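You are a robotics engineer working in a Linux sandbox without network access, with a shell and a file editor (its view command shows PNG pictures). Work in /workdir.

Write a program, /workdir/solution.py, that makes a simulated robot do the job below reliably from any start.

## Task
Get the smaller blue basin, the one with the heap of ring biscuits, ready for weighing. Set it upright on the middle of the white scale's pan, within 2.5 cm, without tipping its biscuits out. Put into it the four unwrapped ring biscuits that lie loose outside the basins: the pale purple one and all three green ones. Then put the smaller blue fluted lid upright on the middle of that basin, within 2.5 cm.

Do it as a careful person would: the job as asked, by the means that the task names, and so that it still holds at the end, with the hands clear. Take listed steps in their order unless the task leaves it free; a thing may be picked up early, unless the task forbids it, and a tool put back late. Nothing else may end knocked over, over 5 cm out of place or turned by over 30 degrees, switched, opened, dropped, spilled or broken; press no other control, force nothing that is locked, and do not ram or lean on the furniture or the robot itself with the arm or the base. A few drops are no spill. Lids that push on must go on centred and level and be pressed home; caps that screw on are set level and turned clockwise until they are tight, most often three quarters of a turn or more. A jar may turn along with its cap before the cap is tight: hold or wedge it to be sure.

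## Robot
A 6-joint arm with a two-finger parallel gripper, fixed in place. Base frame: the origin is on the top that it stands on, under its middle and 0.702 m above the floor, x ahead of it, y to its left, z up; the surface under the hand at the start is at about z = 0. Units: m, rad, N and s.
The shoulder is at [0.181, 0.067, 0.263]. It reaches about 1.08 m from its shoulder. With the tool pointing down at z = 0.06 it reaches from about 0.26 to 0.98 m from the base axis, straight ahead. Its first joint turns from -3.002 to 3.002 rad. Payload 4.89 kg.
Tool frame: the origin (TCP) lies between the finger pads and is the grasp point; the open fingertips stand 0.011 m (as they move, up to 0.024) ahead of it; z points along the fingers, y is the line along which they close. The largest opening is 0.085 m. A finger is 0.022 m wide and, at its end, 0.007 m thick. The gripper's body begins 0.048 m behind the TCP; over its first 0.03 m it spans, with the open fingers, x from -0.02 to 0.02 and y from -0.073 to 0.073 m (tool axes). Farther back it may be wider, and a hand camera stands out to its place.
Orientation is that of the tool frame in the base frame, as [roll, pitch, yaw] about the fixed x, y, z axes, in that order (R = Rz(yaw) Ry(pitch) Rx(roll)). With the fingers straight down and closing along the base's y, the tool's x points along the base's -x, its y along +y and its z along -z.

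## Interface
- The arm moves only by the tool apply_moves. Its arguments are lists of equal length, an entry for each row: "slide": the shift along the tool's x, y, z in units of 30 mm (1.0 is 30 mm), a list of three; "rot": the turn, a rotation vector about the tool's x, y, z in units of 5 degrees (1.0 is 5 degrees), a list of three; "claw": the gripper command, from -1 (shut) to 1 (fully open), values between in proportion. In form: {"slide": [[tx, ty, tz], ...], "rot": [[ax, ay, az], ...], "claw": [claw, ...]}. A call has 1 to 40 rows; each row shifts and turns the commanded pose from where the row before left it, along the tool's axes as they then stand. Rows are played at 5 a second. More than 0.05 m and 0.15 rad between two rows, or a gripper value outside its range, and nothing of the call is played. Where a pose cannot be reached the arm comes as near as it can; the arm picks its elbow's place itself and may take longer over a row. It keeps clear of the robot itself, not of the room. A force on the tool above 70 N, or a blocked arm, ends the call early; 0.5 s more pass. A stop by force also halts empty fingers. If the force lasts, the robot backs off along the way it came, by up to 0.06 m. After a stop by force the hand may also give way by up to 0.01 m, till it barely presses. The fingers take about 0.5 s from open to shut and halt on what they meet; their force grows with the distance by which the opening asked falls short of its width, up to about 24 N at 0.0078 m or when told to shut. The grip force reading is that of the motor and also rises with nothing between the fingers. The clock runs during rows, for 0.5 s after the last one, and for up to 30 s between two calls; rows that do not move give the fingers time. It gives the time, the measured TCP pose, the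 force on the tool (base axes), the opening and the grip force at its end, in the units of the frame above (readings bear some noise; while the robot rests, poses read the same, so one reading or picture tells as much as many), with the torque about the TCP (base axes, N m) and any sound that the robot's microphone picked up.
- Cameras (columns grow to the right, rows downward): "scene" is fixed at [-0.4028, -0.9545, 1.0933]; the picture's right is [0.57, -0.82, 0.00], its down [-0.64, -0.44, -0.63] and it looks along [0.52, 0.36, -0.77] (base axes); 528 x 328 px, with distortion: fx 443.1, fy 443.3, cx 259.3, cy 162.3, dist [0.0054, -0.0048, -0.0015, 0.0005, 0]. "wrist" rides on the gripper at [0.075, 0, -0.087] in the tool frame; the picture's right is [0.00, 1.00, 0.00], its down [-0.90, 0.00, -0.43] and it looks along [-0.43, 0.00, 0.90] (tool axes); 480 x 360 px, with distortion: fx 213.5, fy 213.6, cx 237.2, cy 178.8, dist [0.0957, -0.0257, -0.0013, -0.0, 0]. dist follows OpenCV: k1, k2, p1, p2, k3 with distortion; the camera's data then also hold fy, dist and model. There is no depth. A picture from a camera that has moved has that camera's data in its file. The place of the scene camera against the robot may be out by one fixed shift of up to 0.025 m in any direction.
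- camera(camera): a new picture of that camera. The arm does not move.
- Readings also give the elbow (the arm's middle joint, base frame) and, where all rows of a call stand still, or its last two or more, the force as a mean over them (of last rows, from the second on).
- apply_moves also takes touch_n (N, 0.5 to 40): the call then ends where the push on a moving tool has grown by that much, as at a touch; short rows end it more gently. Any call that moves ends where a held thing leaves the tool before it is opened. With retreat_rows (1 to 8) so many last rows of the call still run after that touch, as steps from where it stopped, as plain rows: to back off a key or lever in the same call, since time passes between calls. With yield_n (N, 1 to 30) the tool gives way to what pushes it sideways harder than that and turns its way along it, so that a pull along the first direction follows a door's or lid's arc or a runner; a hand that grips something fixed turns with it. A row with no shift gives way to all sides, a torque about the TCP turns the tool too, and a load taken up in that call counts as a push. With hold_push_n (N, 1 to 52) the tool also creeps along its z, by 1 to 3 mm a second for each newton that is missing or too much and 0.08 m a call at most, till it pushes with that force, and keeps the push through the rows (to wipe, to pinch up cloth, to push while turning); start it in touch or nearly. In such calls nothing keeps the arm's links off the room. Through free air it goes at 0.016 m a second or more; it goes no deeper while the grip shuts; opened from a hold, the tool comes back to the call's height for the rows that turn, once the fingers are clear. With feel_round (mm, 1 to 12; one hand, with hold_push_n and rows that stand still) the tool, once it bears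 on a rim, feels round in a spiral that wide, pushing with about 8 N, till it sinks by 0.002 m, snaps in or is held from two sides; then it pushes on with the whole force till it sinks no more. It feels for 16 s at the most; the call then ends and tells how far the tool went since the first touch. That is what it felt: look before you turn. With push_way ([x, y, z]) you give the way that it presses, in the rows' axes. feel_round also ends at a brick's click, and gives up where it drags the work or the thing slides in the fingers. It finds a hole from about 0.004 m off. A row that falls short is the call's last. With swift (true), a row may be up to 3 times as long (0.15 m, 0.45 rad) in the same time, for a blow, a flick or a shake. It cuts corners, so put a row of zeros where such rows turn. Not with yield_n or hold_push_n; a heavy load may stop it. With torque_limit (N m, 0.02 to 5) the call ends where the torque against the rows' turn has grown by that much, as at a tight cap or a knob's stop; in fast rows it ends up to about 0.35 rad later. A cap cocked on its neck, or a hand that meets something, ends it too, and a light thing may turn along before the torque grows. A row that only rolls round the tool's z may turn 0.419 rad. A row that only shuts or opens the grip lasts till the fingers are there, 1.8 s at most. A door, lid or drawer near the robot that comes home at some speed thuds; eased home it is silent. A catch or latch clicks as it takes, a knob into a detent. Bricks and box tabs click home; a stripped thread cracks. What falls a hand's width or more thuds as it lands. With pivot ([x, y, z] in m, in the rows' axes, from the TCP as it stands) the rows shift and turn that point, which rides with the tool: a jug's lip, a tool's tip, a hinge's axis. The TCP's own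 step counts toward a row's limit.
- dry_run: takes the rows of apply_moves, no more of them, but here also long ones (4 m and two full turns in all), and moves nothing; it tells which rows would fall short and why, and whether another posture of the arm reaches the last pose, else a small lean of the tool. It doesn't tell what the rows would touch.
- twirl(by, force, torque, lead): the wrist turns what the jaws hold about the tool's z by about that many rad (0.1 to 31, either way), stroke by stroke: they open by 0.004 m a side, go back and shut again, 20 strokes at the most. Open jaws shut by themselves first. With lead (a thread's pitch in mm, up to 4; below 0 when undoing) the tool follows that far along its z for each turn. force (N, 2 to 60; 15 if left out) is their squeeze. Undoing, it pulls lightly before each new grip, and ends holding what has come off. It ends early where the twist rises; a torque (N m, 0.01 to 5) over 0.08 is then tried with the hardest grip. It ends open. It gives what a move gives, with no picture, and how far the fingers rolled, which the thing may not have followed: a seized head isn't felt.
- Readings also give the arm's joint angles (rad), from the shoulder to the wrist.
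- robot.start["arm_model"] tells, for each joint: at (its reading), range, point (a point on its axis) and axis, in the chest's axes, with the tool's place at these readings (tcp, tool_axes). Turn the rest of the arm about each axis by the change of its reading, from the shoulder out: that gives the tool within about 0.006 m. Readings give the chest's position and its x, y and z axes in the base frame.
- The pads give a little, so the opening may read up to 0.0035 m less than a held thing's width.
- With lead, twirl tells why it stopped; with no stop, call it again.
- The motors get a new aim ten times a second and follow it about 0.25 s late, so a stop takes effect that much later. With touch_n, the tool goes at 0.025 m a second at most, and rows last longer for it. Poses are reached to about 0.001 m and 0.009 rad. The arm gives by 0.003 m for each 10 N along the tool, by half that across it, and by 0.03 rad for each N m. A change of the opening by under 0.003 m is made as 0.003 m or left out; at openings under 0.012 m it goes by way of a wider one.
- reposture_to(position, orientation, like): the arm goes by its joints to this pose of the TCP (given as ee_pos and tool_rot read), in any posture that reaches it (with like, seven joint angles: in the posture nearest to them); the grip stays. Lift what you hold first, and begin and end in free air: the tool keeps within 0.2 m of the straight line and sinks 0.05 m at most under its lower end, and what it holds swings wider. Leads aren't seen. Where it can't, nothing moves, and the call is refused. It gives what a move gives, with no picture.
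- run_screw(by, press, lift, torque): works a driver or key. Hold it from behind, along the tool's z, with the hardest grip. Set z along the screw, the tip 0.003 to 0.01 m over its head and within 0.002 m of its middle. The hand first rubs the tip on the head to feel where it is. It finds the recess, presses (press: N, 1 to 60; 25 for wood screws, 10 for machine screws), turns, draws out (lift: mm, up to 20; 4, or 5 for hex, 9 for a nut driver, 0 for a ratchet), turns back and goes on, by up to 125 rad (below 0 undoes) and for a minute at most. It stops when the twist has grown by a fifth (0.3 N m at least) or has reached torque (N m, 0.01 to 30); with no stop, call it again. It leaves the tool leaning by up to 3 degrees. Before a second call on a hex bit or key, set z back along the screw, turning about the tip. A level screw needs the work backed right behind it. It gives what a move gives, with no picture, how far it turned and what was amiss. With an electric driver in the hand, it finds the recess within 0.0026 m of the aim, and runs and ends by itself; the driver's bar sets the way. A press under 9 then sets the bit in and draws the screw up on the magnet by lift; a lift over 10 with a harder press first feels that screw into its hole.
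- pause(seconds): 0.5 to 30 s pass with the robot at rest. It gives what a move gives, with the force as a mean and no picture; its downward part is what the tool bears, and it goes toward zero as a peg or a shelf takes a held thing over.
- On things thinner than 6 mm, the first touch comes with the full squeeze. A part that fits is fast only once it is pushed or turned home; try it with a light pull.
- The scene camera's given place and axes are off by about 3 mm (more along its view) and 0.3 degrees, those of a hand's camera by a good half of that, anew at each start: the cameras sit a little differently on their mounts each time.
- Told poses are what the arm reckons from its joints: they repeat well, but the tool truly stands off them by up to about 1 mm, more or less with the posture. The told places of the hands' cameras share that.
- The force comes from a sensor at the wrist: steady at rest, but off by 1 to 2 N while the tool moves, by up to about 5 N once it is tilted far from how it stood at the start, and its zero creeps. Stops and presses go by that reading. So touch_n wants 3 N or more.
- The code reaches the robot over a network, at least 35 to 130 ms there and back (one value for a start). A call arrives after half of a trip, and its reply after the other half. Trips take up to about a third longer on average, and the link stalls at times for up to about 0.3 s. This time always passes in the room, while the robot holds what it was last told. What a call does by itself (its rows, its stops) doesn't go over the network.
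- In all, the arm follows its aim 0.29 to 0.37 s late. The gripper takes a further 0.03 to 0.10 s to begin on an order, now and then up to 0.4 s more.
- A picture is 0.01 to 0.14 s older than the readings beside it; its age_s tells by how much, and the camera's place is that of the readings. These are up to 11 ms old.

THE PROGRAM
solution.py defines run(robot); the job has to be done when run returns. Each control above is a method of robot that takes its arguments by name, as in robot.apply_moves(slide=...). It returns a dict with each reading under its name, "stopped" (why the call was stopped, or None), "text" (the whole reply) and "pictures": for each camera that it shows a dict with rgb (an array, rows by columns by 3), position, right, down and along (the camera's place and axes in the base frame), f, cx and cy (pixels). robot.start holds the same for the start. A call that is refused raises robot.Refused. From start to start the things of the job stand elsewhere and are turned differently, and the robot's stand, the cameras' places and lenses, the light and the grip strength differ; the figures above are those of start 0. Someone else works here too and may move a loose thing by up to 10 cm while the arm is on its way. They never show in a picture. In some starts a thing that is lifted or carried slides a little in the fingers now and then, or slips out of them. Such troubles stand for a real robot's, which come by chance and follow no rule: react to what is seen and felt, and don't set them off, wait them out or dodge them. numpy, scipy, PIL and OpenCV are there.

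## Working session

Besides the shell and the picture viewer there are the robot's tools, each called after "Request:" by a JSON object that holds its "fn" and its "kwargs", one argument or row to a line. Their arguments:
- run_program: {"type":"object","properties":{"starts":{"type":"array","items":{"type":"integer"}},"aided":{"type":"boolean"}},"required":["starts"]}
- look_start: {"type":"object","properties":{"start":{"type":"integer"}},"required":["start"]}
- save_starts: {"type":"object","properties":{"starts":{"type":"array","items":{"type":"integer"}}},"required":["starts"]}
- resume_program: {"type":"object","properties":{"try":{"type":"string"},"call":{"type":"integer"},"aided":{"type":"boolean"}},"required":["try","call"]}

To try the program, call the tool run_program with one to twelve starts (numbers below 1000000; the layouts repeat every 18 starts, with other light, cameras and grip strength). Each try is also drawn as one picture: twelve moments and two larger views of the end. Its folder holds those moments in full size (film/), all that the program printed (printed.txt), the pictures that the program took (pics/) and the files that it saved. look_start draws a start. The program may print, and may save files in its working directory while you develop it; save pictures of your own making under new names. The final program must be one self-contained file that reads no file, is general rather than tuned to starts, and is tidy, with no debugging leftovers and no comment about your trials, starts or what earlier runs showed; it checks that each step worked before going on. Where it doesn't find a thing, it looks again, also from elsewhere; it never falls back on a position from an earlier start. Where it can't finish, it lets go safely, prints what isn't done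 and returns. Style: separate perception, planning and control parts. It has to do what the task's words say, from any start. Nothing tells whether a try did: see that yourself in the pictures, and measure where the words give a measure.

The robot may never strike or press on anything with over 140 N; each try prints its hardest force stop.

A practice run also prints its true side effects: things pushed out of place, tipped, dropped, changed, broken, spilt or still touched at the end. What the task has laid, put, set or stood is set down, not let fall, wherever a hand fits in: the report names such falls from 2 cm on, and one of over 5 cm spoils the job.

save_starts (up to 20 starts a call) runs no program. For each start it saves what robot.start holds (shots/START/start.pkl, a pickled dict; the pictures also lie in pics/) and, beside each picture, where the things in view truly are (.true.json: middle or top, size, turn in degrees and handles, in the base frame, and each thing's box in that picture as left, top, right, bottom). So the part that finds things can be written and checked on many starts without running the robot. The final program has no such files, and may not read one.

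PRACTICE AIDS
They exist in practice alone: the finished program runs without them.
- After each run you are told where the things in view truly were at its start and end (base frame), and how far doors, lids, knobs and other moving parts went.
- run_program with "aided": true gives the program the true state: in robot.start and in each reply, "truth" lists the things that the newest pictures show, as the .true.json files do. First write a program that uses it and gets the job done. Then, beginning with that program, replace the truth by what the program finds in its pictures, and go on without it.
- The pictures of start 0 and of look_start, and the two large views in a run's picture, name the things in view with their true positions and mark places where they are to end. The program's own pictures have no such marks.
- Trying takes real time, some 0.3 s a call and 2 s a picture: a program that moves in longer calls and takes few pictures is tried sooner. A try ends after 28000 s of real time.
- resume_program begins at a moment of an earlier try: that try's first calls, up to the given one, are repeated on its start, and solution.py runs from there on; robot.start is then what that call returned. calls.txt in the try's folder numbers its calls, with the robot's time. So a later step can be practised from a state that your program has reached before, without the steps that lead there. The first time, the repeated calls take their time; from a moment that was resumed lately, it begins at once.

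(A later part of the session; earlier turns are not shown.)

```bash
cd /workdir && cat src/e_job.py
```

```text
class Pilot:
    """Takes the hand to the best of a step's options, clear of what is known of the table."""
    TRAVEL_MARGIN = 0.025
    CARRY_MARGIN = 0.018
    CARRY_STEPS = {RING: 0.035, LID: 0.025, BASIN: 0.013}

    def __init__(self, arm, planner, table):
        self.arm = arm
        self.planner = planner
        self.table = table

    def reach(self, options, margin, without=(), load=None):
        """Go to the first frame of the best option that is wholly in reach; return its frames.

        The things in `without` are left out of account for the options themselves. On the
        way there they count, unless the hand has a load.
        """
        balls, relief = hand_balls(self.arm.gap), self.table.relief.padded()
        at_work = Obstacles(relief, self.table.solids(*without))
        if load:
            balls, on_the_way, room = np.vstack([balls, load.balls()]), at_work, self.CARRY_MARGIN
        else:
            on_the_way, room = Obstacles(relief, self.table.solids()), self.TRAVEL_MARGIN
        ranked = self.planner.rank(self.arm.frame, options, balls, at_work, margin)[:12]
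        for frames in ranked:
            paths = self.planner.routes(self.arm.frame, frames[0], balls, on_the_way, room, bool(load))
            for path in paths[:24 // len(ranked)]:
                if self.arm.can_follow(np.vstack([path, self.arm.line(*frames)[1:]])):
                    if load:
                        self.arm.carry(path, self.CARRY_STEPS[load.shape])
                    else:
                        self.arm.follow(path)
                    return frames
        raise NoWay("there is no clear way for the arm")

    def note_bump(self):
        """Take something to stand right under those links that are not over bare table."""
        links = self.planner.kinematics.solve(self.arm.line())[2][0]
        self.table.bumps.append(links[self.table.relief.crowding(links[:, :2]) > 0.5] - LINK_RADIUS * UP)


# ======================================================================================
# The job
# ======================================================================================

class Scout:
    """Moves the hand camera about to find things, and keeps the table's record up to date."""
    HIGH = 0.5          # the camera's height for an overview, which clears all on the table
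    CLOSE = 0.27

    def __init__(self, arm, planner, pilot, table):
        self.arm = arm
        self.planner = planner
        self.pilot = pilot
        self.table = table
        self.base = planner.kinematics.base * (1, 1, 0)
        self.overviewed = []
        self.surveyed = False

    def survey(self, wanted):
        """Map the surroundings of everything that the job needs before the hand goes low."""
        self._look_at_scene()
        raised = self.arm.line(self.arm.frame.shifted(UP * (self.HIGH - 0.1 - self.arm.frame.origin[2])))
        if raised[1, 2] > raised[0, 2] and self.arm.can_follow(raised):
            self.arm.follow(raised)
        self.find(SCALE, self.HIGH)
        rings = [ring for colour, count in wanted.items() for ring in self.table.likely_rings([colour])[:count]]
        places = [ring.frame.origin for ring in rings] + [frame.origin for frame in self.table.places.values()]
        while places:
            places.sort(key=lambda place: -norm(place - self.arm.frame.origin))
            self._map_around(places.pop())
        self.surveyed = True

    def find(self, shape, height=CLOSE):
        """The frame of a thing, from a look of its own or after a search, unless that is known."""
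        if shape in self.table.checked:
            return self.table.places[shape]
        for _ in self._wider_looks(self.table.places.get(shape)):
            if shape in self.table.places and self._check(shape, height):
                return self.table.places[shape]
        raise Unfinished(f"the {shape.name} was not found")

    def find_ring(self, colours):
        """A loose, unwrapped ring of one of the colours from a close look, after a search if need be; or None."""
        first_guess = next((ring.frame for ring in self.table.likely_rings(colours, most_doubt=1.2)), None)
        for looks in self._wider_looks(first_guess):
            while guesses := self.table.likely_rings(colours, most_doubt=min(1.2 + 0.1 * looks, 2.0)):
                if ring := self._check_ring(guesses[0]):
                    return ring
        return None

    def glance(self, shape, guess, load=None):
        """A thing's frame from where the hand is, past its load if it has one, or None."""
        picture = self.arm.picture().without([load.shell(self.arm.frame)] if load else [], 5)
        return FINDERS[shape].confirm([picture], guess)

    def glance_at_ring(self, ring):
        """The ring as seen from where the hand is, or None."""
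        found = find_rings([self.arm.picture()], ring.frame.origin[2])
        return next((other for other in found if other.distance(ring.frame.origin) < 0.012), None)

    def _check(self, shape, height):
        """Look at the recorded place of a thing; correct the record, or strike the thing off."""
        if height < self.HIGH:
            self._map_around(self.table.places[shape].origin)
        guess = self.table.places[shape]
        pictures = self._take_pair(guess.origin, height)
        del self.table.places[shape]
        if not pictures:
            return False
        if frame := FINDERS[shape].search(pictures, guess):
            self.table.note(shape, frame)
            self.table.checked.add(shape)
        points, noise = self._map(pictures, guess.origin, height)
        if frame and shape is BASIN:
            self.table.heap = Heap.seen(frame, pictures[0], points, noise)
        return frame is not None

    def _check_ring(self, guess):
        """Look at the recorded place of a ring; return the unwrapped ring that is there, or None."""
        place = guess.frame.origin
        self._map_around(place)
        near = []
        if pictures := self._take_pair(place, self.CLOSE):
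            self._map(pictures, place, self.CLOSE)
            near = [ring for ring in self._note_rings(pictures) if ring.distance(place) < 0.05]
        self.table.rings = [ring for ring in self.table.rings if ring is not guess]
        self.table.passed_over += [ring.frame.origin for ring in near if not ring.bare]
        near = [ring for ring in near if ring.bare and ring.colour == guess.colour]
        return min(near, key=lambda ring: ring.distance(place), default=None)

    def _wider_looks(self, last_seen):
        """Yield the count of looks taken: at once, and after each of a series of ever wider ones round a frame."""
        middle = (last_seen or self.table.places.get(BASIN) or self.arm.frame).origin * (1, 1, 0)
        places = [middle, *middle + 0.3 * heading(np.arange(6) * np.pi / 3)]
        yield 0
        for looks, place in enumerate(places, 1):
            if 0.25 < norm(place - self.base) < 1.1 and self._overview(place):
                if looks in (1, 4):
                    self._look_at_scene()
                yield looks
        self._look_at_scene()
        yield len(places) + 1

    def _look_at_scene(self):
        self._note_all([self.arm.picture("scene")])

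    def _map_around(self, place):
        """Take an overview of a place, and of furniture near the arm's way to it, unless that is done."""
        if all(norm((place - done)[:2]) > 0.18 for done in self.overviewed):
            self._overview(place * (1, 1, 0))
        for _ in range(4):
            frontier = self.table.relief.furniture_frontier()
            for done, radius in [(self.base, 0.25)] + [(done, 0.1) for done in self.overviewed]:
                frontier = frontier[norm((frontier - done)[:, :2]) > radius]
            distances = distance_from_stretch(frontier, self.base, place)
            if not np.any(distances < 0.22) or not self._overview(frontier[distances.argmin()]):
                break

    def _overview(self, target):
        """Map a place from high up; return whether the camera could get there."""
        if pictures := self._take_pair(target, self.HIGH):
            self._map(pictures, target, self.HIGH)
        return bool(pictures)

    def _take_pair(self, target, height):
        """Two pictures of a place, taken side by side; none if the camera cannot get there."""
        options = self.planner.view_options(target, height, baseline=0.02 + 0.08 * height)
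        try:
            _, beside = self.pilot.reach(options, margin=0.04)
        except NoWay:
            return []
        first = self.arm.picture()
        self.arm.go(beside)
        return [first, self.arm.picture()]

    def _map(self, pictures, target, height):
        """Add a pair to the relief, and an overview's things to the record; return its points."""
        if height >= self.HIGH:
            self.overviewed.append(target)
            self._note_all(pictures)
        points, noise = stereo_points(*pictures)
        self.table.absorb(pictures[0], points, noise)
        return points, noise

    def _note_all(self, pictures):
        for shape in (SCALE, BASIN, LID):
            guess = self.table.places.get(shape)
            in_view = guess is None or pictures[0].shows(shape.edge(guess)).mean() > 0.8
            if in_view and shape not in self.table.checked and (frame := FINDERS[shape].search(pictures, guess)):
                self.table.note(shape, frame)
        self._note_rings(pictures)

    def _note_rings(self, pictures):
        pictures = [self.table.rest_of(picture, 2) for picture in pictures]
        found = [ring for ring in find_rings(pictures) if self.table.beyond_mouth(ring.frame.origin) > 0]
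        self.table.note_rings(found, pictures)
        return found


class Handler:
    """Takes things up and sets them down again, by sight and by touch."""
    LIFT = 0.028                # of a load over what it is taken from or set on
    BASIN_OPENING = 0.042
    LID_OPENING = LID_KNOB_WIDTH + 0.02
    RING_OPENING = 2 * RING_RADIUS + 0.02
    LID_TWISTS = np.radians([0, 2.5, -2.5, 5, -5, 7.5, -7.5, 10, -10, 0])      # its round knob may turn in the fingers

    def __init__(self, arm, planner, pilot, scout, table):
        self.arm = arm
        self.planner = planner
        self.pilot = pilot
        self.scout = scout
        self.table = table
        self.load = None
        self.ring_grips = []            # all that were tried; one has failed if a ring still lies there
        self.scale_missed_at = None     # if a full look finds it there again, the basin had merely hidden it

    def set_basin_on_scale(self):
        basin, scale = self.table.places[BASIN], self.table.places[SCALE]
        self.arm.open(self.BASIN_OPENING)
        _, grip, berth, _ = self.pilot.reach(self.planner.basin_options(basin, scale), 0.006, without=[BASIN])
        self._take(BASIN, grip, BASIN_PINCH_WIDTH)
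        self.load.bound_for = berth
        self.arm.carry(self.arm.line(self.arm.frame.shifted(self.LIFT * UP)), step=0.012)
        self._carry_to(berth.shifted(self.LIFT * UP))
        seen = self.scout.glance(SCALE, scale, self.load)
        if not (is_near(seen, scale, 0.018) or is_near(self.scale_missed_at, scale, 0.008)):
            self.scale_missed_at, self.load.bound_for = scale, None
            self.table.checked.discard(SCALE)
            self._carry_to(self.load.taken_at.shifted((PAN_Z + self.LIFT) * UP))
            raise Setback("the scale is not where it was")
        self._set_down(berth)
        self._leave(self.BASIN_OPENING)

    def take_ring(self, ring):
        self.arm.open(self.RING_OPENING)
        failed_grips = [grip for grip in self.ring_grips if is_near(grip, ring.frame, 0.03)]
        grip = self.pilot.reach(self.planner.ring_options(ring.frame, failed_grips), 0.012, without=[ring])[-1]
        seen = self.scout.glance_at_ring(ring)
        if seen is None:
            raise Setback("the ring biscuit is not where it was")
        grip = grip.shifted(seen.frame.origin - ring.frame.origin)
        self.ring_grips.append(grip)
        self.arm.go(grip.backed_off(0.018))
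        if self.arm.feel_toward(grip.backed_off(-0.014)) > 0.02:
            raise Setback("the fingers met something over the table")
        swing = fingertip_reach(seen.width) - fingertip_reach(self.RING_OPENING)
        self.arm.go(self.arm.frame.backed_off(swing + 0.0005))      # no more: a finger may stand on a cloth's edge
        self.arm.grip_gently(seen.width)
        self.table.rings.remove(ring)
        self.load = Load(RING, grip.inverse() @ seen.frame, self.arm.frame, ring.colour)

    def lay_ring_in_basin(self):
        basin = self.table.places[BASIN]
        self.table.checked.discard(BASIN)
        self.arm.go(self.arm.frame.shifted(self.LIFT * UP), step=0.015)
        options = self.planner.drop_options(basin, self.table.heap.relief, self.load.in_hand)
        over, rest = self.pilot.reach(options, 0.006, [self.table.heap], self.load)
        if not is_near(self.scout.glance(BASIN, basin, self.load), basin, 0.012):
            raise Setback("the basin is not where it was")
        self.arm.go(rest.shifted(0.02 * UP), step=0.02)
        self.arm.feel_toward(rest.shifted(-0.02 * UP), step=0.0012)
        self._release(self.arm.gap + 0.008)
        self.arm.go(over)

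    def put_lid_on_basin(self):
        lid, basin = self.table.places[LID], self.table.places[BASIN]
        self.arm.open(self.LID_OPENING)
        _, grip, seat, _ = self.pilot.reach(self.planner.lid_options(lid, basin), 0.006, without=[LID])
        self._take(LID, grip, LID_KNOB_WIDTH)
        self.table.checked.discard(BASIN)
        start, way_out, berth = self.arm.frame, self.planner.way_out(lid, basin), seat @ self.load.in_hand
        rise = max(seat.origin[2] - start.origin[2], 0.02) + self.LIFT
        self.arm.go(start.shifted(0.045 * UP), start.shifted(0.06 * UP + way_out), start.shifted(rise * UP + way_out),
                    step=0.015)
        if held := self.scout.glance(LID, self.arm.frame @ self.load.in_hand):
            self.load.in_hand = self.arm.frame.inverse() @ held
        seat = berth @ self.load.in_hand.inverse()
        self._carry_to(seat.shifted(self.LIFT * UP))
        seen = self.scout.glance(BASIN, basin, self.load)
        if seen is None:
            raise Setback("the basin is not where it was")
        self._set_down(seen @ basin.inverse() @ seat, self.LID_TWISTS)
        self.arm.feel_for_seat()
        self._leave(self.LID_OPENING)

    def let_go(self):
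        """Set what is held down where it can stand, let go and draw back."""
        for move in (self._carry_to_rest, self._lower, self._draw_back):
            try:
                move()
            except Setback as setback:
                print(f"While letting go, {setback}.")

    def _take(self, shape, grip, width):
        """From the hover frame, look once more and grip the thing."""
        planned_for = self.table.places[shape]
        seen = self.scout.glance(shape, planned_for)
        self.table.note(shape, seen or planned_for)
        if not is_near(seen, planned_for, 0.015):
            raise Setback(f"the {shape.name} is not where it was")
        grip = seen @ planned_for.inverse() @ grip
        self.arm.go(grip.backed_off(0.03))
        if self.arm.feel_toward(grip, step=0.004) > 0.007:
            raise Setback(f"the fingers met something on their way to the {shape.name}")
        self.arm.grip_firmly(width)
        self.load = Load(shape, grip.inverse() @ seen, self.arm.frame)

    def _load_itself(self):
        """What the record holds of the load, which is no obstacle to it."""
        return [self.load.shape, self.table.heap] if self.load.shape is BASIN else [self.load.shape]

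    def _carry_to(self, frame):
        self.pilot.reach([(0, [frame])], 0.01, self._load_itself(), self.load)

    def _set_down(self, frame, twists=(0.0,)):
        """Lower the load onto a frame till it is borne.

        As long as it is borne too high, it is lifted and tried with the next of the twists.
        """
        for twist in twists:
            twisted = frame @ Frame.level(np.zeros(3), twist)
            self.arm.go(twisted.shifted(0.02 * UP), step=0.012)
            height = self.arm.feel_toward(twisted.shifted(-0.02 * UP)) - 0.02
            if height < -0.018:
                raise Setback(f"nothing bore the {self.load.shape.name}")
            if height < 0.004:
                break

    def _leave(self, opening):
        self._release(opening)
        self.arm.go(self.arm.frame.backed_off(HOVER))

    def _release(self, opening):
        """Open the fingers, and record where the load is to be looked for."""
        load, self.load = self.load, None
        if load:
            frame, fell = (self.arm.frame @ load.in_hand).levelled(), self.arm.held_width is None
            if fell:
                frame = frame.shifted((self.table.ground_under(frame.origin) - frame.origin[2]) * UP)
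            if load.shape is RING:
                self.table.note_ring_let_go(load.colour, frame, fell)
            else:
                self.table.note(load.shape, frame)
        self.arm.open(opening)

    def _carry_to_rest(self):
        if self.arm.held_width:
            self.arm.go(self.arm.frame.shifted(0.04 * UP), step=0.015)
            sagging = self.arm.frame.inverse() @ (self.arm.frame @ self.load.in_hand).shifted(-0.04 * UP)
            self.pilot.reach(self.planner.resting_options(self.arm.frame, self.load), 0.01,
                             self._load_itself(), Load(self.load.shape, sagging, self.load.taken_at))

    def _lower(self):
        if self.arm.held_width:
            self.arm.feel_toward(self.arm.frame.shifted(-self.arm.frame.origin[2] * UP), step=0.004)

    def _draw_back(self):
        self._release(min(max(self.arm.gap + 0.012, self.BASIN_OPENING), WIDEST_OPENING))
        if self.arm.frame.origin[2] < 0.2:
            self.arm.go(self.arm.frame.backed_off(0.05))


class Job:
    """Works at the first step that a look shows to be undone, till there is none."""
    RINGS = Counter(purple=1, green=3)
    MOST_ROUNDS = 25
    MOST_BUMPS = 3

    def __init__(self, robot):
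        kinematics = Kinematics(robot.start)
        arm, planner = Arm(robot, kinematics), Planner(kinematics)
        self.table = Table()
        self.pilot = Pilot(arm, planner, self.table)
        self.scout = Scout(arm, planner, self.pilot, self.table)
        self.handler = Handler(arm, planner, self.pilot, self.scout, self.table)
        self.steps = [("look the table over", lambda: self.scout.surveyed, lambda: self.scout.survey(self.RINGS)),
                      ("set the basin on the scale", self._basin_is_on_scale, self.handler.set_basin_on_scale),
                      ("put the loose biscuits into the basin", lambda: not self._missing_rings(), self._add_ring),
                      ("put the lid on the basin", self._lid_is_on, self.handler.put_lid_on_basin)]
        self.steps_done = 0

    def carry_out(self):
        try:
            for _ in range(self.MOST_ROUNDS):
                if self._work_a_round():
                    print("The job is done.")
                    return
            reason = "too many attempts failed"
        except Unfinished as unfinished:
            reason = unfinished
        self.handler.let_go()
        print(f"Stopped, as {reason}. Not done: {'; '.join(step[0] for step in self.steps[self.steps_done:])}.")

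    def _work_a_round(self):
        """Do the first step that is undone, and get over a setback; return whether there was none to do."""
        try:
            for self.steps_done, (_, is_done, do) in enumerate(self.steps):
                if not is_done():
                    do()
                    return False
            return True
        except Setback as setback:
            print(f"Looking again, as {setback}.")
            if isinstance(setback, NoWay):
                self.table.checked -= {BASIN, LID}
            if isinstance(setback, Bump):
                self.pilot.note_bump()
            if len(self.table.bumps) >= self.MOST_BUMPS:
                raise Unfinished("the arm keeps meeting things") from setback
            self.handler.let_go()
            self.table.relief.distrust()
            return False

    def _basin_is_on_scale(self):
        """The basin is set down anew unless it is well within what the task allows, or filled and within that."""
        scale = self.scout.find(SCALE)
        return stands_on(self.scout.find(BASIN), scale, 0.012 if self._missing_rings() else 0.021)

    def _missing_rings(self):
        return self.RINGS - self.table.laid_in

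    def _add_ring(self):
        missing = self._missing_rings()
        if ring := self.scout.find_ring(missing):
            self.handler.take_ring(ring)
            self.handler.lay_ring_in_basin()
        elif lost := missing - self.table.fallen_near:
            raise Unfinished(f"no loose {' or '.join(lost)} ring biscuit was found")
        else:
            print("What slipped by the basin lies nowhere outside it, so it is taken to have fallen in.")
            self.table.laid_in += missing

    def _lid_is_on(self):
        lid, rim = self.scout.find(LID), self.table.places[BASIN].shifted(BASIN_RIM_Z * UP)
        return stands_on(lid, rim, 0.012) and abs(wrapped(lid.yaw - rim.yaw, np.pi)) < np.radians(10)


def stands_on(thing, support, within):
    """Whether a thing stands upright on the middle of a support."""
    return (is_near(thing, support, within) and abs(thing.origin[2] - support.origin[2]) < 0.015
            and thing.tilt < np.radians(6))


def run(robot):
    Job(robot).carry_out()
```

```bash
cd /workdir && cat src/b3_table.py && cat src/a_head.py
```

```text
class Table:
    """What is known of the table: its relief, the frames of the job's things and the rings."""

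    def __init__(self):
        self.relief = Relief()
        self.heap = Heap()
        self.places = {}
        self.checked = set()        # the things seen from near by, and not touched since
        self.rings = []
        self.passed_over = []       # where rings lie that a close look showed to be wrapped
        self.laid_in = Counter()    # the rings set down in the basin, by colour
        self.fallen_near = Counter()    # and those that fell so near it that they may be in it
        self.bumps = []             # points on what the arm may have met unseen

    def rest_of(self, picture, border):
        """A picture but for the known things."""
        return picture.without([frame.place(shape.shell) for shape, frame in self.places.items()], border)

    def absorb(self, picture, points, noise):
        """Add stereo points to the relief, but none of the known things, whose gloss misleads."""
        clear = self.rest_of(picture, 6).shows(points)
        self.relief.absorb(points[clear], noise[clear])
        self._wipe_known_things()

    def note(self, shape, frame):
        self.places[shape] = frame
        self.checked.discard(shape)
        self._wipe_known_things()

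    def note_rings(self, found, pictures):
        """Record the rings found; those that should have shown in the pictures and didn't grow doubtful."""
        kept = [old for old in self.rings if all(old.distance(new.frame.origin) > 0.035 for new in found)]
        for ring in kept:
            ring.doubt += 0.25 * all(picture.shows(ring.frame.origin) for picture in pictures)
        self.rings = kept + found
        self._wipe_known_things()

    def note_ring_let_go(self, colour, frame, fell):
        beyond_mouth = self.beyond_mouth(frame.origin)
        if beyond_mouth > 0:
            self.rings.append(Ring(frame, colour, doubt=0.0))
        if fell:
            self.fallen_near[colour] += int(beyond_mouth < 0.1)
        else:
            self.laid_in[colour] += int(beyond_mouth < 0)

    def likely_rings(self, colours, most_doubt=2.0):
        """The recorded rings of these colours that may be unwrapped, the likeliest first."""
        rings = [ring for ring in self.rings if ring.colour in colours and ring.doubt < most_doubt
                 and all(ring.distance(place) > 0.03 for place in self.passed_over)]
        return sorted(rings, key=lambda ring: ring.doubt)

    def solids(self, *without):
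        """Points on the recorded things, but for those given."""
        shells = [frame.place(shape.shell) for shape, frame in self.places.items() if shape not in without]
        shells += [ring.frame.place(RING.shell) for ring in self.rings if ring.bare and ring not in without]
        if BASIN in self.places and self.heap not in without:
            shells.append(self.places[BASIN].place(self.heap.relief.surface_points()))
        return shells + self.bumps

    def ground_under(self, point):
        """The height at which a thing that falls from a point is likely to come to rest."""
        scale = self.places.get(SCALE)
        return scale.origin[2] if is_near(scale, Frame.level(point, 0.0), SCALE.halves[0]) else TABLE_Z

    def beyond_mouth(self, point):
        """How far a point lies outside the basin's mouth; below zero within it."""
        return outside_box(self.places[BASIN].local(point), BASIN_MOUTH) if BASIN in self.places else np.inf

    def _wipe_known_things(self):
        for shape, frame in self.places.items():
            self.relief.wipe(shape.edge(frame), 0.01, below=np.inf)
        for ring in self.rings:
            if ring.bare:
                self.relief.wipe(RING.edge(ring.frame), 0.01, below=ring.frame.origin[2] + 0.05)
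"""Set the small basin on the scale, put the four loose ring biscuits into it and lid it.

The file has five parts: geometry and the things' shapes, perception (what the pictures
show), planning (where the hand may go), control (moving the arm) and the job itself.
Lengths are in metres, angles in radians and places in the robot's base frame.
"""
import copy
from collections import Counter
from dataclasses import dataclass

import cv2
import numpy as np
from scipy import ndimage
from scipy.optimize import least_squares
from scipy.spatial import cKDTree
from scipy.spatial.transform import Rotation


class Unfinished(Exception):
    """The job cannot be carried on."""


class Setback(Exception):
    """A step went wrong in a way that a new look and another attempt may mend."""


class NoWay(Setback):
    """None of a step's poses can be reached clear of the room."""


class Bump(Setback):
    """The arm was stopped where the air was taken to be free."""


# ======================================================================================
# Geometry and the things' shapes
# ======================================================================================

UP = np.array([0.0, 0.0, 1.0])


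def norm(vectors):
    return np.linalg.norm(vectors, axis=-1)


def wrapped(angle, period=2 * np.pi):
    """The angle brought into half a period on either side of zero."""
    return (angle + period / 2) % period - period / 2


def heading(angle):
    """Level unit vectors that point along the angles."""
    return np.stack([np.cos(angle), np.sin(angle), np.zeros_like(angle)], axis=-1)


def turn(vector):
    """The matrices of rotation vectors."""
    vector = np.asarray(vector, float)
    return Rotation.from_rotvec(vector.reshape(-1, 3)).as_matrix().reshape(vector.shape + (3,))


@dataclass(frozen=True)
class Frame:
    """A place with axes (the matrix's columns): of a thing's foot, or of the tool."""
    origin: np.ndarray
    axes: np.ndarray

    @classmethod
    def level(cls, origin, yaw):
        return cls(np.array(origin, float), turn(yaw * UP))

    @property
    def yaw(self):
        return np.arctan2(self.axes[1, 0], self.axes[0, 0])

    @property
    def tilt(self):
        return np.arccos(min(1.0, abs(self.axes[2, 2])))

    def place(self, points):
        """Points of this frame, in the outer frame."""
        return np.asarray(points, float) @ self.axes.T + self.origin

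    def local(self, points):
        """Points of the outer frame, in this frame."""
        return (np.asarray(points, float) - self.origin) @ self.axes

    def __matmul__(self, inner):
        return Frame(self.place(inner.origin), self.axes @ inner.axes)

    def inverse(self):
        return Frame(self.local(np.zeros(3)), self.axes.T)

    def shifted(self, by):
        return Frame(self.origin + by, self.axes)

    def backed_off(self, distance):
        """The frame moved against its own z: for the tool, away from its work."""
        return self.shifted(-distance * self.axes[:, 2])

    def levelled(self):
        return Frame.level(self.origin, self.yaw)


HALF_TURN = Frame.level(np.zeros(3), np.pi)


def is_near(frame, other, within):
    """Whether there is a frame, and it lies within a distance of another as seen from above."""
    return frame is not None and norm((frame.origin - other.origin)[:2]) < within


def hand_frame(origin, yaw, pitch=0.0, roll=0.0):
    """The tool pointing down with its x along yaw, then turned about its own y and x."""
    axes = turn(yaw * UP) @ np.diag([1.0, -1.0, -1.0]) @ turn([0, pitch, 0]) @ turn([roll, 0, 0])
    return Frame(np.array(origin, float), axes)


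def box_outline(half_x, half_y, corner, spacing=0.005):
    """Points round a rectangle with rounded corners, anticlockwise."""
    arc = np.linspace(0, np.pi / 2, 12)
    parts = [heading(arc + k * np.pi / 2)[:, :2] * corner
             + np.multiply(signs, (half_x - corner, half_y - corner))
             for k, signs in enumerate([(1, 1), (-1, 1), (-1, -1), (1, -1)])]
    return evenly_spaced(np.vstack(parts), spacing)


def evenly_spaced(corners, spacing=0.005):
    """Points at even steps round a closed polygon."""
    loop = np.vstack([corners, corners[:1]])
    along = np.concatenate([[0], np.cumsum(norm(np.diff(loop, axis=0)))])
    steps = np.linspace(0, along[-1], int(along[-1] / spacing), endpoint=False)
    return np.column_stack([np.interp(steps, along, loop[:, k]) for k in range(2)])


def mirrored(quarter):
    """The closed polygon whose first quarter is given, anticlockwise."""
    half = np.vstack([quarter, np.multiply(quarter, (-1, 1))[::-1]])
    return np.vstack([half, -half])


def outside_box(points, halves):
    """How far points lie outside a rectangle round the origin; below zero within it."""
    return (np.abs(np.asarray(points)[..., :2]) - halves).max(axis=-1)


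def distance_from_stretch(points, first, last):
    """How far points lie from the straight stretch between two places, as seen from above."""
    offsets, stretch = (points - first)[:, :2], (last - first)[:2]
    return norm(offsets - np.clip(offsets @ stretch / (stretch @ stretch), 0, 1)[:, None] * stretch)


def at_height(points, z):
    return np.column_stack([points, np.full(len(points), z)])


@dataclass(frozen=True, eq=False)
class Shape:
    """A flat-footed thing in its own frame: origin under its middle, y along its length."""
    name: str
    outline: np.ndarray     # the edge seen from above
    edge_z: float           # the height of that edge
    shell: np.ndarray       # points all over its surface

    @property
    def halves(self):
        return np.abs(self.outline).max(axis=0)

    def edge(self, frame):
        """The outline of the thing that stands at a frame."""
        return frame.place(at_height(self.outline, self.edge_z))


TABLE_Z = 0.003                         # between the bare top and the cloths on it

BASIN_RIM_Z = 0.068
BASIN_LEDGE_Z = 0.061                   # the lid rests on this step inside the rim
BASIN_FLOOR_Z = 0.003
BASIN_FLOOR = (0.049, 0.073)            # half widths, as are the next two
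BASIN_MOUTH = (0.057, 0.086)
BASIN_RECESS = (0.0655, 0.095)
BASIN_PINCH = np.array([0.0627, 0.0, 0.0542])       # the TCP when a long wall is held
BASIN_PINCH_LEAN = np.radians(35)                   # it brings the outer fingertip under the flange
BASIN_PINCH_WIDTH = 0.015
BASIN_OUTLINE = evenly_spaced(mirrored([
    (0.0805, 0.0), (0.0805, 0.083), (0.078, 0.094), (0.071, 0.103), (0.060, 0.109),
    (0.045, 0.116), (0.025, 0.120), (0.005, 0.1215)]))
BASIN = Shape("basin", BASIN_OUTLINE, 0.067, np.vstack(
    [at_height(BASIN_OUTLINE, BASIN_RIM_Z), at_height(box_outline(*BASIN_RECESS, 0.014), BASIN_RIM_Z)]
    + [at_height(box_outline(*np.add(BASIN_FLOOR, np.subtract(BASIN_MOUTH, BASIN_FLOOR) * part), 0.012),
                 BASIN_LEDGE_Z * part) for part in np.linspace(0, 1, 8)]))

LID_KNOB_Z = 0.043                      # the top of the knob
LID_DOME_Z = 0.028                      # the top of the dome round the knob
LID_KNOB_WIDTH = 0.026
LID = Shape("lid", box_outline(0.064, 0.094, 0.012), 0.002, np.vstack(
    [at_height(box_outline(0.064 * part, 0.094 * part, 0.012 * part), z)
     for part, z in [(1.0, 0.0), (0.88, 0.015), (0.7, 0.025), (0.45, LID_DOME_Z), (0.15, LID_KNOB_Z)]]))

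PAN_Z = 0.043                           # the pan's height over the table
SCALE_OUTLINE = evenly_spaced(np.vstack([
    heading(np.linspace(0, np.pi, 24))[:, :2] * (0.0817, 0.0687) + (0.0, 0.0253),
    [(-0.078, -0.115), (-0.075, -0.122), (-0.068, -0.125), (0.068, -0.125), (0.075, -0.122), (0.078, -0.115)]]))
SCALE = Shape("scale", SCALE_OUTLINE, -0.018, np.vstack(        # its origin is the middle of the pan's top
    [at_height(SCALE_OUTLINE * part, z) for part, z in [(1.0, -0.018), (0.9, 0.0), (0.6, 0.0), (0.3, 0.0)]]))

RING_RADIUS = 0.018
RING_HEIGHT = 0.015
RING_WIDTHS = {"green": 0.0363, "purple": 0.0336}       # between the pads
RING = Shape("ring biscuit", heading(np.arange(12) * np.pi / 6)[:, :2] * RING_RADIUS, RING_HEIGHT / 2, np.vstack(
    [heading(np.arange(24) * np.pi / 12) * radius + z * UP
     for radius, z in [(0.012, 0.0), (RING_RADIUS, RING_HEIGHT / 2), (0.012, RING_HEIGHT)]]))

CAMERA_PLACE = np.array([0.075, 0.0, -0.087])       # in the tool frame
CAMERA_SLANT = np.arcsin(0.43)                      # of its view, toward the fingers
WIDEST_OPENING = 0.085


def fingertip_reach(opening):
    """How far the fingertips stand ahead of the TCP; they swing forward as they shut."""
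    return np.sqrt(0.05715 ** 2 - (opening / 2 - 0.0049) ** 2) - 0.032
```

```bash
cd /workdir && cat src/b1_camera.py && cat src/d_control.py
```

```text
# ======================================================================================
# Perception
# ======================================================================================

class Picture:
    """One picture with its camera. For the hand camera, give the fingers' opening too."""

    def __init__(self, data, finger_gap=None):
        self.rgb = np.asarray(data["rgb"])
        self.height, self.width = self.rgb.shape[:2]
        left, _, right = np.linalg.svd(np.column_stack([data["right"], data["down"], data["along"]]))
        self.camera = Frame(np.array(data["position"], float), left @ right)
        self.focal = np.array([data["f"], data.get("fy", data["f"])], float)
        self.centre = np.array([data["cx"], data["cy"]], float)
        self.distortion = np.array(data.get("dist", np.zeros(5)), float)
        self.free = np.pad(np.ones((self.height - 4, self.width - 4), np.uint8), 2)
        if finger_gap is not None:
            self._hide_gripper(finger_gap)

    def _hide_gripper(self, gap):
        sine, cosine = np.sin(CAMERA_SLANT), np.cos(CAMERA_SLANT)
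        mount = Frame(CAMERA_PLACE, np.array([[0, -cosine, -sine], [1, 0, 0], [0, -sine, cosine]]))
        pad, tip = gap / 2, fingertip_reach(gap)
        slices = [(0.011, pad, pad + 0.008, tip), (0.011, pad, pad + 0.010, tip - 0.036),
                  (0.020, pad - 0.003, pad + 0.034, tip - 0.046), (0.020, 0.008, 0.075, -0.062)]
        corners = [[(sx * x, y, z) for sx in (1, -1) for y in (inner, outer)] for x, inner, outer, z in slices]
        parts = [corners[k] + corners[k + 1] for k in range(3)]
        parts.append([(x, y, z) for x in (0.021, -0.02) for y in (0, 0.03) for z in (-0.046, -0.07)])
        tool = self.camera @ mount.inverse()
        for part in parts:
            for side in (1, -1):
                self.free &= 1 - self._silhouette(tool.place(np.multiply(part, (1, side, 1))), 5)

    def without(self, bodies, border):
        """This picture, leaving out of account what convex bodies cover and some pixels round them."""
        picture = copy.copy(self)
        for points in bodies:
            picture.free = picture.free & (1 - self._silhouette(points, border))
        return picture

    def _pixels(self, flat):
        k1, k2, p1, p2, k3 = self.distortion
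        x, y = flat[..., 0], flat[..., 1]
        r2 = np.minimum(x * x + y * y, 2.5)
        gain = 1 + r2 * (k1 + r2 * (k2 + r2 * k3))
        bent = np.stack([x * gain + 2 * p1 * x * y + p2 * (r2 + 2 * x * x),
                         y * gain + 2 * p2 * x * y + p1 * (r2 + 2 * y * y)], axis=-1)
        return bent * self.focal + self.centre

    def project(self, points):
        """The pixels of points; those behind the camera land far outside the picture."""
        seen = self.camera.local(points)
        pixels = self._pixels(seen[..., :2] / np.maximum(seen[..., 2:], 1e-6))
        return np.where(seen[..., 2:] > 0.01, pixels, -1e4).clip(-1e4, 1e4)

    def sample(self, image, pixels):
        """An image of this picture's size, read at an array (rows by columns by 2) of pixels."""
        if not pixels.size:
            return np.zeros(pixels.shape[:2] + image.shape[2:])
        return cv2.remap(image, pixels.astype(np.float32), None, cv2.INTER_LINEAR)

    def shows(self, points):
        """Which points lie in the picture and not behind the gripper."""
        return self.read(self.free, points) > 0

    def _silhouette(self, points, border):
        mask = np.zeros_like(self.free)
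        ahead = points[self.camera.local(points)[:, 2] > 0.01]
        if len(ahead):
            hull = cv2.convexHull(self.project(ahead).round().astype(np.int32))
            cv2.polylines(cv2.fillConvexPoly(mask, hull, 1), [hull], True, 1, 2 * border + 1)
        return mask

    def read(self, image, points):
        """An image of this picture's size, read where points show."""
        x, y = np.moveaxis(self.project(points).round().astype(int), -1, 0)
        return image[y.clip(0, self.height - 1), x.clip(0, self.width - 1)]

    def view_middle(self):
        """The point of the table in the middle of the picture."""
        return self.camera.backed_off(self.camera.origin[2] / self.camera.axes[2, 2]).origin


def stereo_points(first, second):
    """Surface points seen in two pictures taken side by side, with the noise of their depth."""
    if (second.camera.origin - first.camera.origin) @ first.camera.axes[:, 0] < 0:
        first, second = second, first
    baseline = second.camera.origin - first.camera.origin
    across = baseline / norm(baseline)
    below = np.cross(first.camera.axes[:, 2], across)
    below /= norm(below)
    focal, span = first.focal[0], 96
    columns, rows = np.meshgrid(np.arange(first.width) - first.width / 2,
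                                np.arange(first.height) - first.height / 2)
    rays = (np.stack([columns, rows, np.full_like(rows, focal)], axis=-1) / focal
            @ np.array([across, below, np.cross(across, below)]))
    images, usable = [], []
    for picture in (first, second):
        pixels = picture.project(picture.camera.origin + rays)
        images.append(cv2.copyMakeBorder(picture.sample(picture.rgb, pixels), 0, 0, span, 0, cv2.BORDER_CONSTANT))
        usable.append(cv2.erode(picture.sample(picture.free, pixels), np.ones((7, 7), np.uint8)) > 0)
    matcher = cv2.StereoSGBM_create(0, span, 7, P1=8 * 147, P2=48 * 147, disp12MaxDiff=1, preFilterCap=31,
                                    uniquenessRatio=12, speckleWindowSize=120, speckleRange=1,
                                    mode=cv2.STEREO_SGBM_MODE_HH)
    shift = matcher.compute(*images)[:, span:] / 16
    partner = np.round(np.arange(first.width) - shift).astype(int)
    good = ((shift > 6) & (shift < span - 3) & usable[0] & (partner >= 0)
            & np.take_along_axis(usable[1], partner.clip(0, first.width - 1), axis=1))
    depth = focal * norm(baseline) / shift[good]
    return first.camera.origin + rays[good] * depth[:, None], 0.25 * depth / shift[good]


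class Relief:
    """A grid of the heights of what stands on the table, made from stereo pairs."""
    CELL = 0.005
    REACH = 1.3
    MOST_NOISE = 0.012
    FURNITURE_Z = 0.15      # what is taller than this is taken to stay where it is

    def __init__(self):
        size = int(2 * self.REACH / self.CELL)
        self.heights = np.zeros((size, size))
        self.noise = np.full((size, size), np.inf)

    def _cells(self, points):
        cells = ((np.asarray(points)[..., :2] + self.REACH) / self.CELL).astype(int)
        return tuple(np.moveaxis(cells.clip(0, len(self.heights) - 1), -1, 0))

    def _furniture(self):
        return ndimage.binary_opening(self.heights > self.FURNITURE_Z, np.ones((3, 3)))

    def _uncharted(self):
        return ndimage.binary_opening(np.isinf(self.noise), np.ones((5, 5)))

    def _places(self, mask):
        return (np.argwhere(mask) + 0.5) * self.CELL - self.REACH

    @staticmethod
    def _despeckled(tops):
        """Heights without those that too few of their neighbours bear out, which come of false matches."""
        tops = np.minimum(tops, ndimage.rank_filter(tops, -4, size=3) + 0.005)
        tops[tops <= 0.005] = 0
        support = ndimage.rank_filter(tops, -16, size=9)
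        return np.where(tops > support + 0.03, support, tops)

    def absorb(self, points, noise):
        keep = (points[:, 2] > -0.04) & (points[:, 2] < 0.4) & (noise < self.MOST_NOISE)
        cells = self._cells(points[keep])
        tops, spread = np.full_like(self.heights, -1), np.zeros_like(self.heights)
        np.maximum.at(tops, cells, points[keep, 2])
        np.maximum.at(spread, cells, noise[keep])
        seen = tops > -1
        tops[tops < 0.009 + 2.5 * spread] = 0
        tops = self._despeckled(tops)
        sharper = seen & (spread < 0.7 * self.noise) & ~ndimage.binary_dilation(self._furniture(), iterations=3)
        self.heights = np.where(sharper, tops, np.maximum(self.heights, tops))
        self.noise[seen] = np.minimum(self.noise, spread)[seen]

    def distrust(self):
        """Let the next pictures overrule those so far."""
        self.noise *= 2

    def wipe(self, outline, border, below):
        """Forget what stood within a border round an outline and was lower than a height."""
        mask = np.zeros(self.heights.shape, np.uint8)
        hull = cv2.convexHull(np.column_stack(self._cells(outline)[::-1]).astype(np.int32))
        cv2.fillConvexPoly(mask, hull, 1)
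        cv2.polylines(mask, [hull], True, 1, 2 * round(border / self.CELL) + 1)
        self.heights[(mask > 0) & (self.heights < below)] = 0
        self.noise[(mask > 0) & np.isinf(self.noise)] = self.MOST_NOISE

    def height_at(self, points):
        return self.heights[self._cells(points)]

    def furniture_frontier(self):
        """Points on tall things beyond which the table has not been seen."""
        frontier = self._furniture() & ndimage.binary_dilation(self._uncharted(), iterations=2)
        return at_height(self._places(frontier), self.FURNITURE_Z)

    def crowding(self, points):
        """For each point, the share of its neighbourhood that is not known to be bare table."""
        around = np.asarray(points)[:, None] + heading(np.arange(8) * np.pi / 4)[:, :2] * 0.03
        cells = self._cells(around)
        return ((self.heights[cells] > 0) | np.isinf(self.noise[cells])).mean(axis=1)

    def padded(self):
        """This relief with its things taken to go on into unseen cells, and the tall ones farther."""
        relief = copy.copy(self)
        tall = ndimage.maximum_filter(self.heights * self._furniture(), 33) * self._uncharted()
        relief.heights = np.maximum(tall, np.where(np.isinf(self.noise), ndimage.maximum_filter(self.heights, 9),
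                                                   self.heights))
        return relief

    def surface_points(self):
        """Points on the cells' tops and down their free sides."""
        raised = self.heights > 0
        places, tops = self._places(raised), self.heights[raised]
        feet = ndimage.minimum_filter(self.heights, 3)[raised]
        return np.vstack([np.column_stack([places, tops - drop])[tops - drop >= feet]
                          for drop in np.arange(0, 0.4, 0.01)])


# ======================================================================================
# Control
# ======================================================================================

class Arm:
    """Turns paths of poses into rows of apply_moves, always from the measured pose."""
    SLIDE_UNIT = 0.03
    TURN_UNIT = np.radians(5)
    TURN_STEP = 0.135
    MOST_ROWS = 40
    ROWS_A_LEG = 4
    GENTLE_SHORTFALL = 0.0027
    LEAST_SQUEEZE = 2.0     # N
    MOST_DRAG = 3.5         # N
    STILL = ([0.0, 0.0, 0.0], [0.0, 0.0, 0.0])

    def __init__(self, robot, kinematics):
        self.robot = robot
        self.kinematics = kinematics
        self.reading = robot.start
        self.opening = WIDEST_OPENING       # as last asked
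        self.held_width = None              # the gap when something was gripped
        self.steady_gaps = None             # the least and most gap at which it sits as it was gripped
        self.free_force = np.zeros(3)       # the force last read in free air

    @property
    def frame(self):
        axes = Rotation.from_euler("xyz", self.reading["tool_rot"]).as_matrix()
        return Frame(np.array(self.reading["ee_pos"], float), axes)

    @property
    def gap(self):
        return self.reading["finger_gap"]

    @property
    def squeeze(self):
        return self.reading["finger_force"]

    def picture(self, camera="wrist"):
        return Picture(self.robot.camera(camera=camera)["pictures"][camera],
                       self.gap if camera == "wrist" else None)

    def line(self, *frames):
        """The path from where the tool is through the frames."""
        return np.array([self.kinematics.encode(frame) for frame in (self.frame, *frames)])

    def can_follow(self, path):
        """Ask the robot, which also knows its own body, whether the path is in reach."""
        coarseness = max(1.0, self._efforts(path, 0.02, 0.1).sum() / (self.MOST_ROWS - 1))
        rows = self._rows(path, 0.02 * coarseness, 0.1 * coarseness)
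        try:
            return "every row is in reach" in self.robot.dry_run(**self._arguments(rows))["text"]
        except self.robot.Refused:
            return False

    def follow(self, path, step=0.045):
        """Go along a path through free air, and make sure that the tool has arrived."""
        stop = self._play(self._rows(path, step, self.TURN_STEP, ease=True) + [self.STILL])
        if stop:
            raise Bump(f"the arm was {stop}")
        if norm(self.frame.origin - path[-1, :3]) > 0.012:
            raise Setback("the arm fell short of its aim")
        self.free_force = np.array(self.reading["force"])

    def carry(self, path, step):
        """Follow a path leg by leg, and make sure after each that the load sits as it did and hangs free."""
        along = np.concatenate([[0], np.cumsum(self._efforts(path, step, self.TURN_STEP))])
        legs = np.minimum(along / along[-1], 0.999) * np.ceil(along[-1] / self.ROWS_A_LEG) // 1
        for leg in np.unique(legs[1:]):
            before = self.free_force
            self.follow(np.vstack([self.line(), path[1:][legs[1:] == leg]]), step)
            if self.steady_gaps and not self.steady_gaps[0] < self.gap < self.steady_gaps[1]:
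                self.steady_gaps = None
                raise Setback("what is held has slid in the fingers")
            if norm(np.maximum(self.free_force - before, (-np.inf, -np.inf, 0))) > self.MOST_DRAG:
                raise Setback("what is held touches something")

    def go(self, *frames, step=0.03):
        self.follow(self.line(*frames), step)

    def feel_toward(self, frame, step=0.0025):
        """Go slowly toward a frame, up to the first touch; return the distance that was left."""
        self._play(self._rows(self.line(frame), step, 0.05), touch_n=3.0)
        return norm(self.frame.origin - frame.origin)

    def feel_for_seat(self):
        """Bear lightly on a load that touches down and feel round, so that an edge caught on a rim drops in."""
        self._play([self.STILL] * 3, hold_push_n=5.0, feel_round=3)

    def open(self, opening):
        self.held_width = None
        self._set_fingers(opening)

    def grip_firmly(self, width):
        """Shut the fingers on a rigid part, which must turn out to be about this wide."""
        self._grip(0.0, width, leeway=0.006, play=0.0008)

    def grip_gently(self, width):
        """Shut the fingers on something brittle: enough to bear on it steadily, and no more."""
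        self._grip(width - self.GENTLE_SHORTFALL, width, leeway=0.0016, play=0.002)

    def _grip(self, opening, width, leeway, play):
        self._set_fingers(opening)
        if self.squeeze < self.LEAST_SQUEEZE or abs(self.gap - width) > leeway:
            raise Setback(f"the grip was {self.squeeze:.1f} N at {self.gap:.3f} m, on a thing {width:.3f} m wide")
        self.held_width = self.gap
        self.steady_gaps = (min(self.gap, width) - play, max(self.gap, width) + play)

    def _set_fingers(self, opening):
        self.opening = opening
        self._play([self.STILL] * 2)

    @staticmethod
    def _efforts(path, step, turn_step):
        """How many rows it takes from each pose of a path to the next."""
        moves = np.diff(path, axis=0)
        return np.maximum(norm(moves[:, :3]) / step, (np.abs(moves[:, 3]) + norm(moves[:, 4:])) / turn_step) + 1e-9

    def _rows(self, path, step, turn_step, ease=False):
        """Cut a path into rows of even length, with a gentler first and last one if wanted."""
        along = np.concatenate([[0], np.cumsum(self._efforts(path, step, turn_step))])
        shares = np.ones(max(1, int(np.ceil(along[-1] - 0.8 * ease))))
        if ease:
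            shares = np.concatenate([[0.5], shares, [0.3]])
        marks = np.concatenate([[0], np.cumsum(shares)]) * along[-1] / shares.sum()
        poses = np.column_stack([np.interp(marks, along, column) for column in path.T])
        axes = self.kinematics.axes(poses)
        slides = np.einsum("nij,ni->nj", axes[:-1], np.diff(poses[:, :3], axis=0))
        turns = Rotation.from_matrix(axes[:-1].transpose(0, 2, 1) @ axes[1:]).as_rotvec()
        return list(zip((slides / self.SLIDE_UNIT).tolist(), (turns / self.TURN_UNIT).tolist()))

    def _arguments(self, rows):
        claw = float(np.clip(2 * self.opening / WIDEST_OPENING - 1, -1, 1))
        return {"slide": [slide for slide, _ in rows], "rot": [rot for _, rot in rows],
                "claw": [claw] * len(rows)}

    def _play(self, rows, **options):
        """Play rows till they end or the robot stops them; return why it did, or None."""
        for first in range(0, len(rows), self.MOST_ROWS):
            try:
                self.reading = self.robot.apply_moves(**self._arguments(rows[first:first + self.MOST_ROWS]), **options)
            except self.robot.Refused as refusal:
                raise Setback(f"a move was refused ({refusal})") from refusal
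            stop = self.reading["stopped"]
            if self.held_width and (self.gap < self.held_width / 2 or self.squeeze < self.LEAST_SQUEEZE / 2
                                    or "left the tool" in (stop or "")):
                self.held_width = None
                raise Setback("what was held slipped out of the fingers")
            if stop:
                return stop
        return None
```

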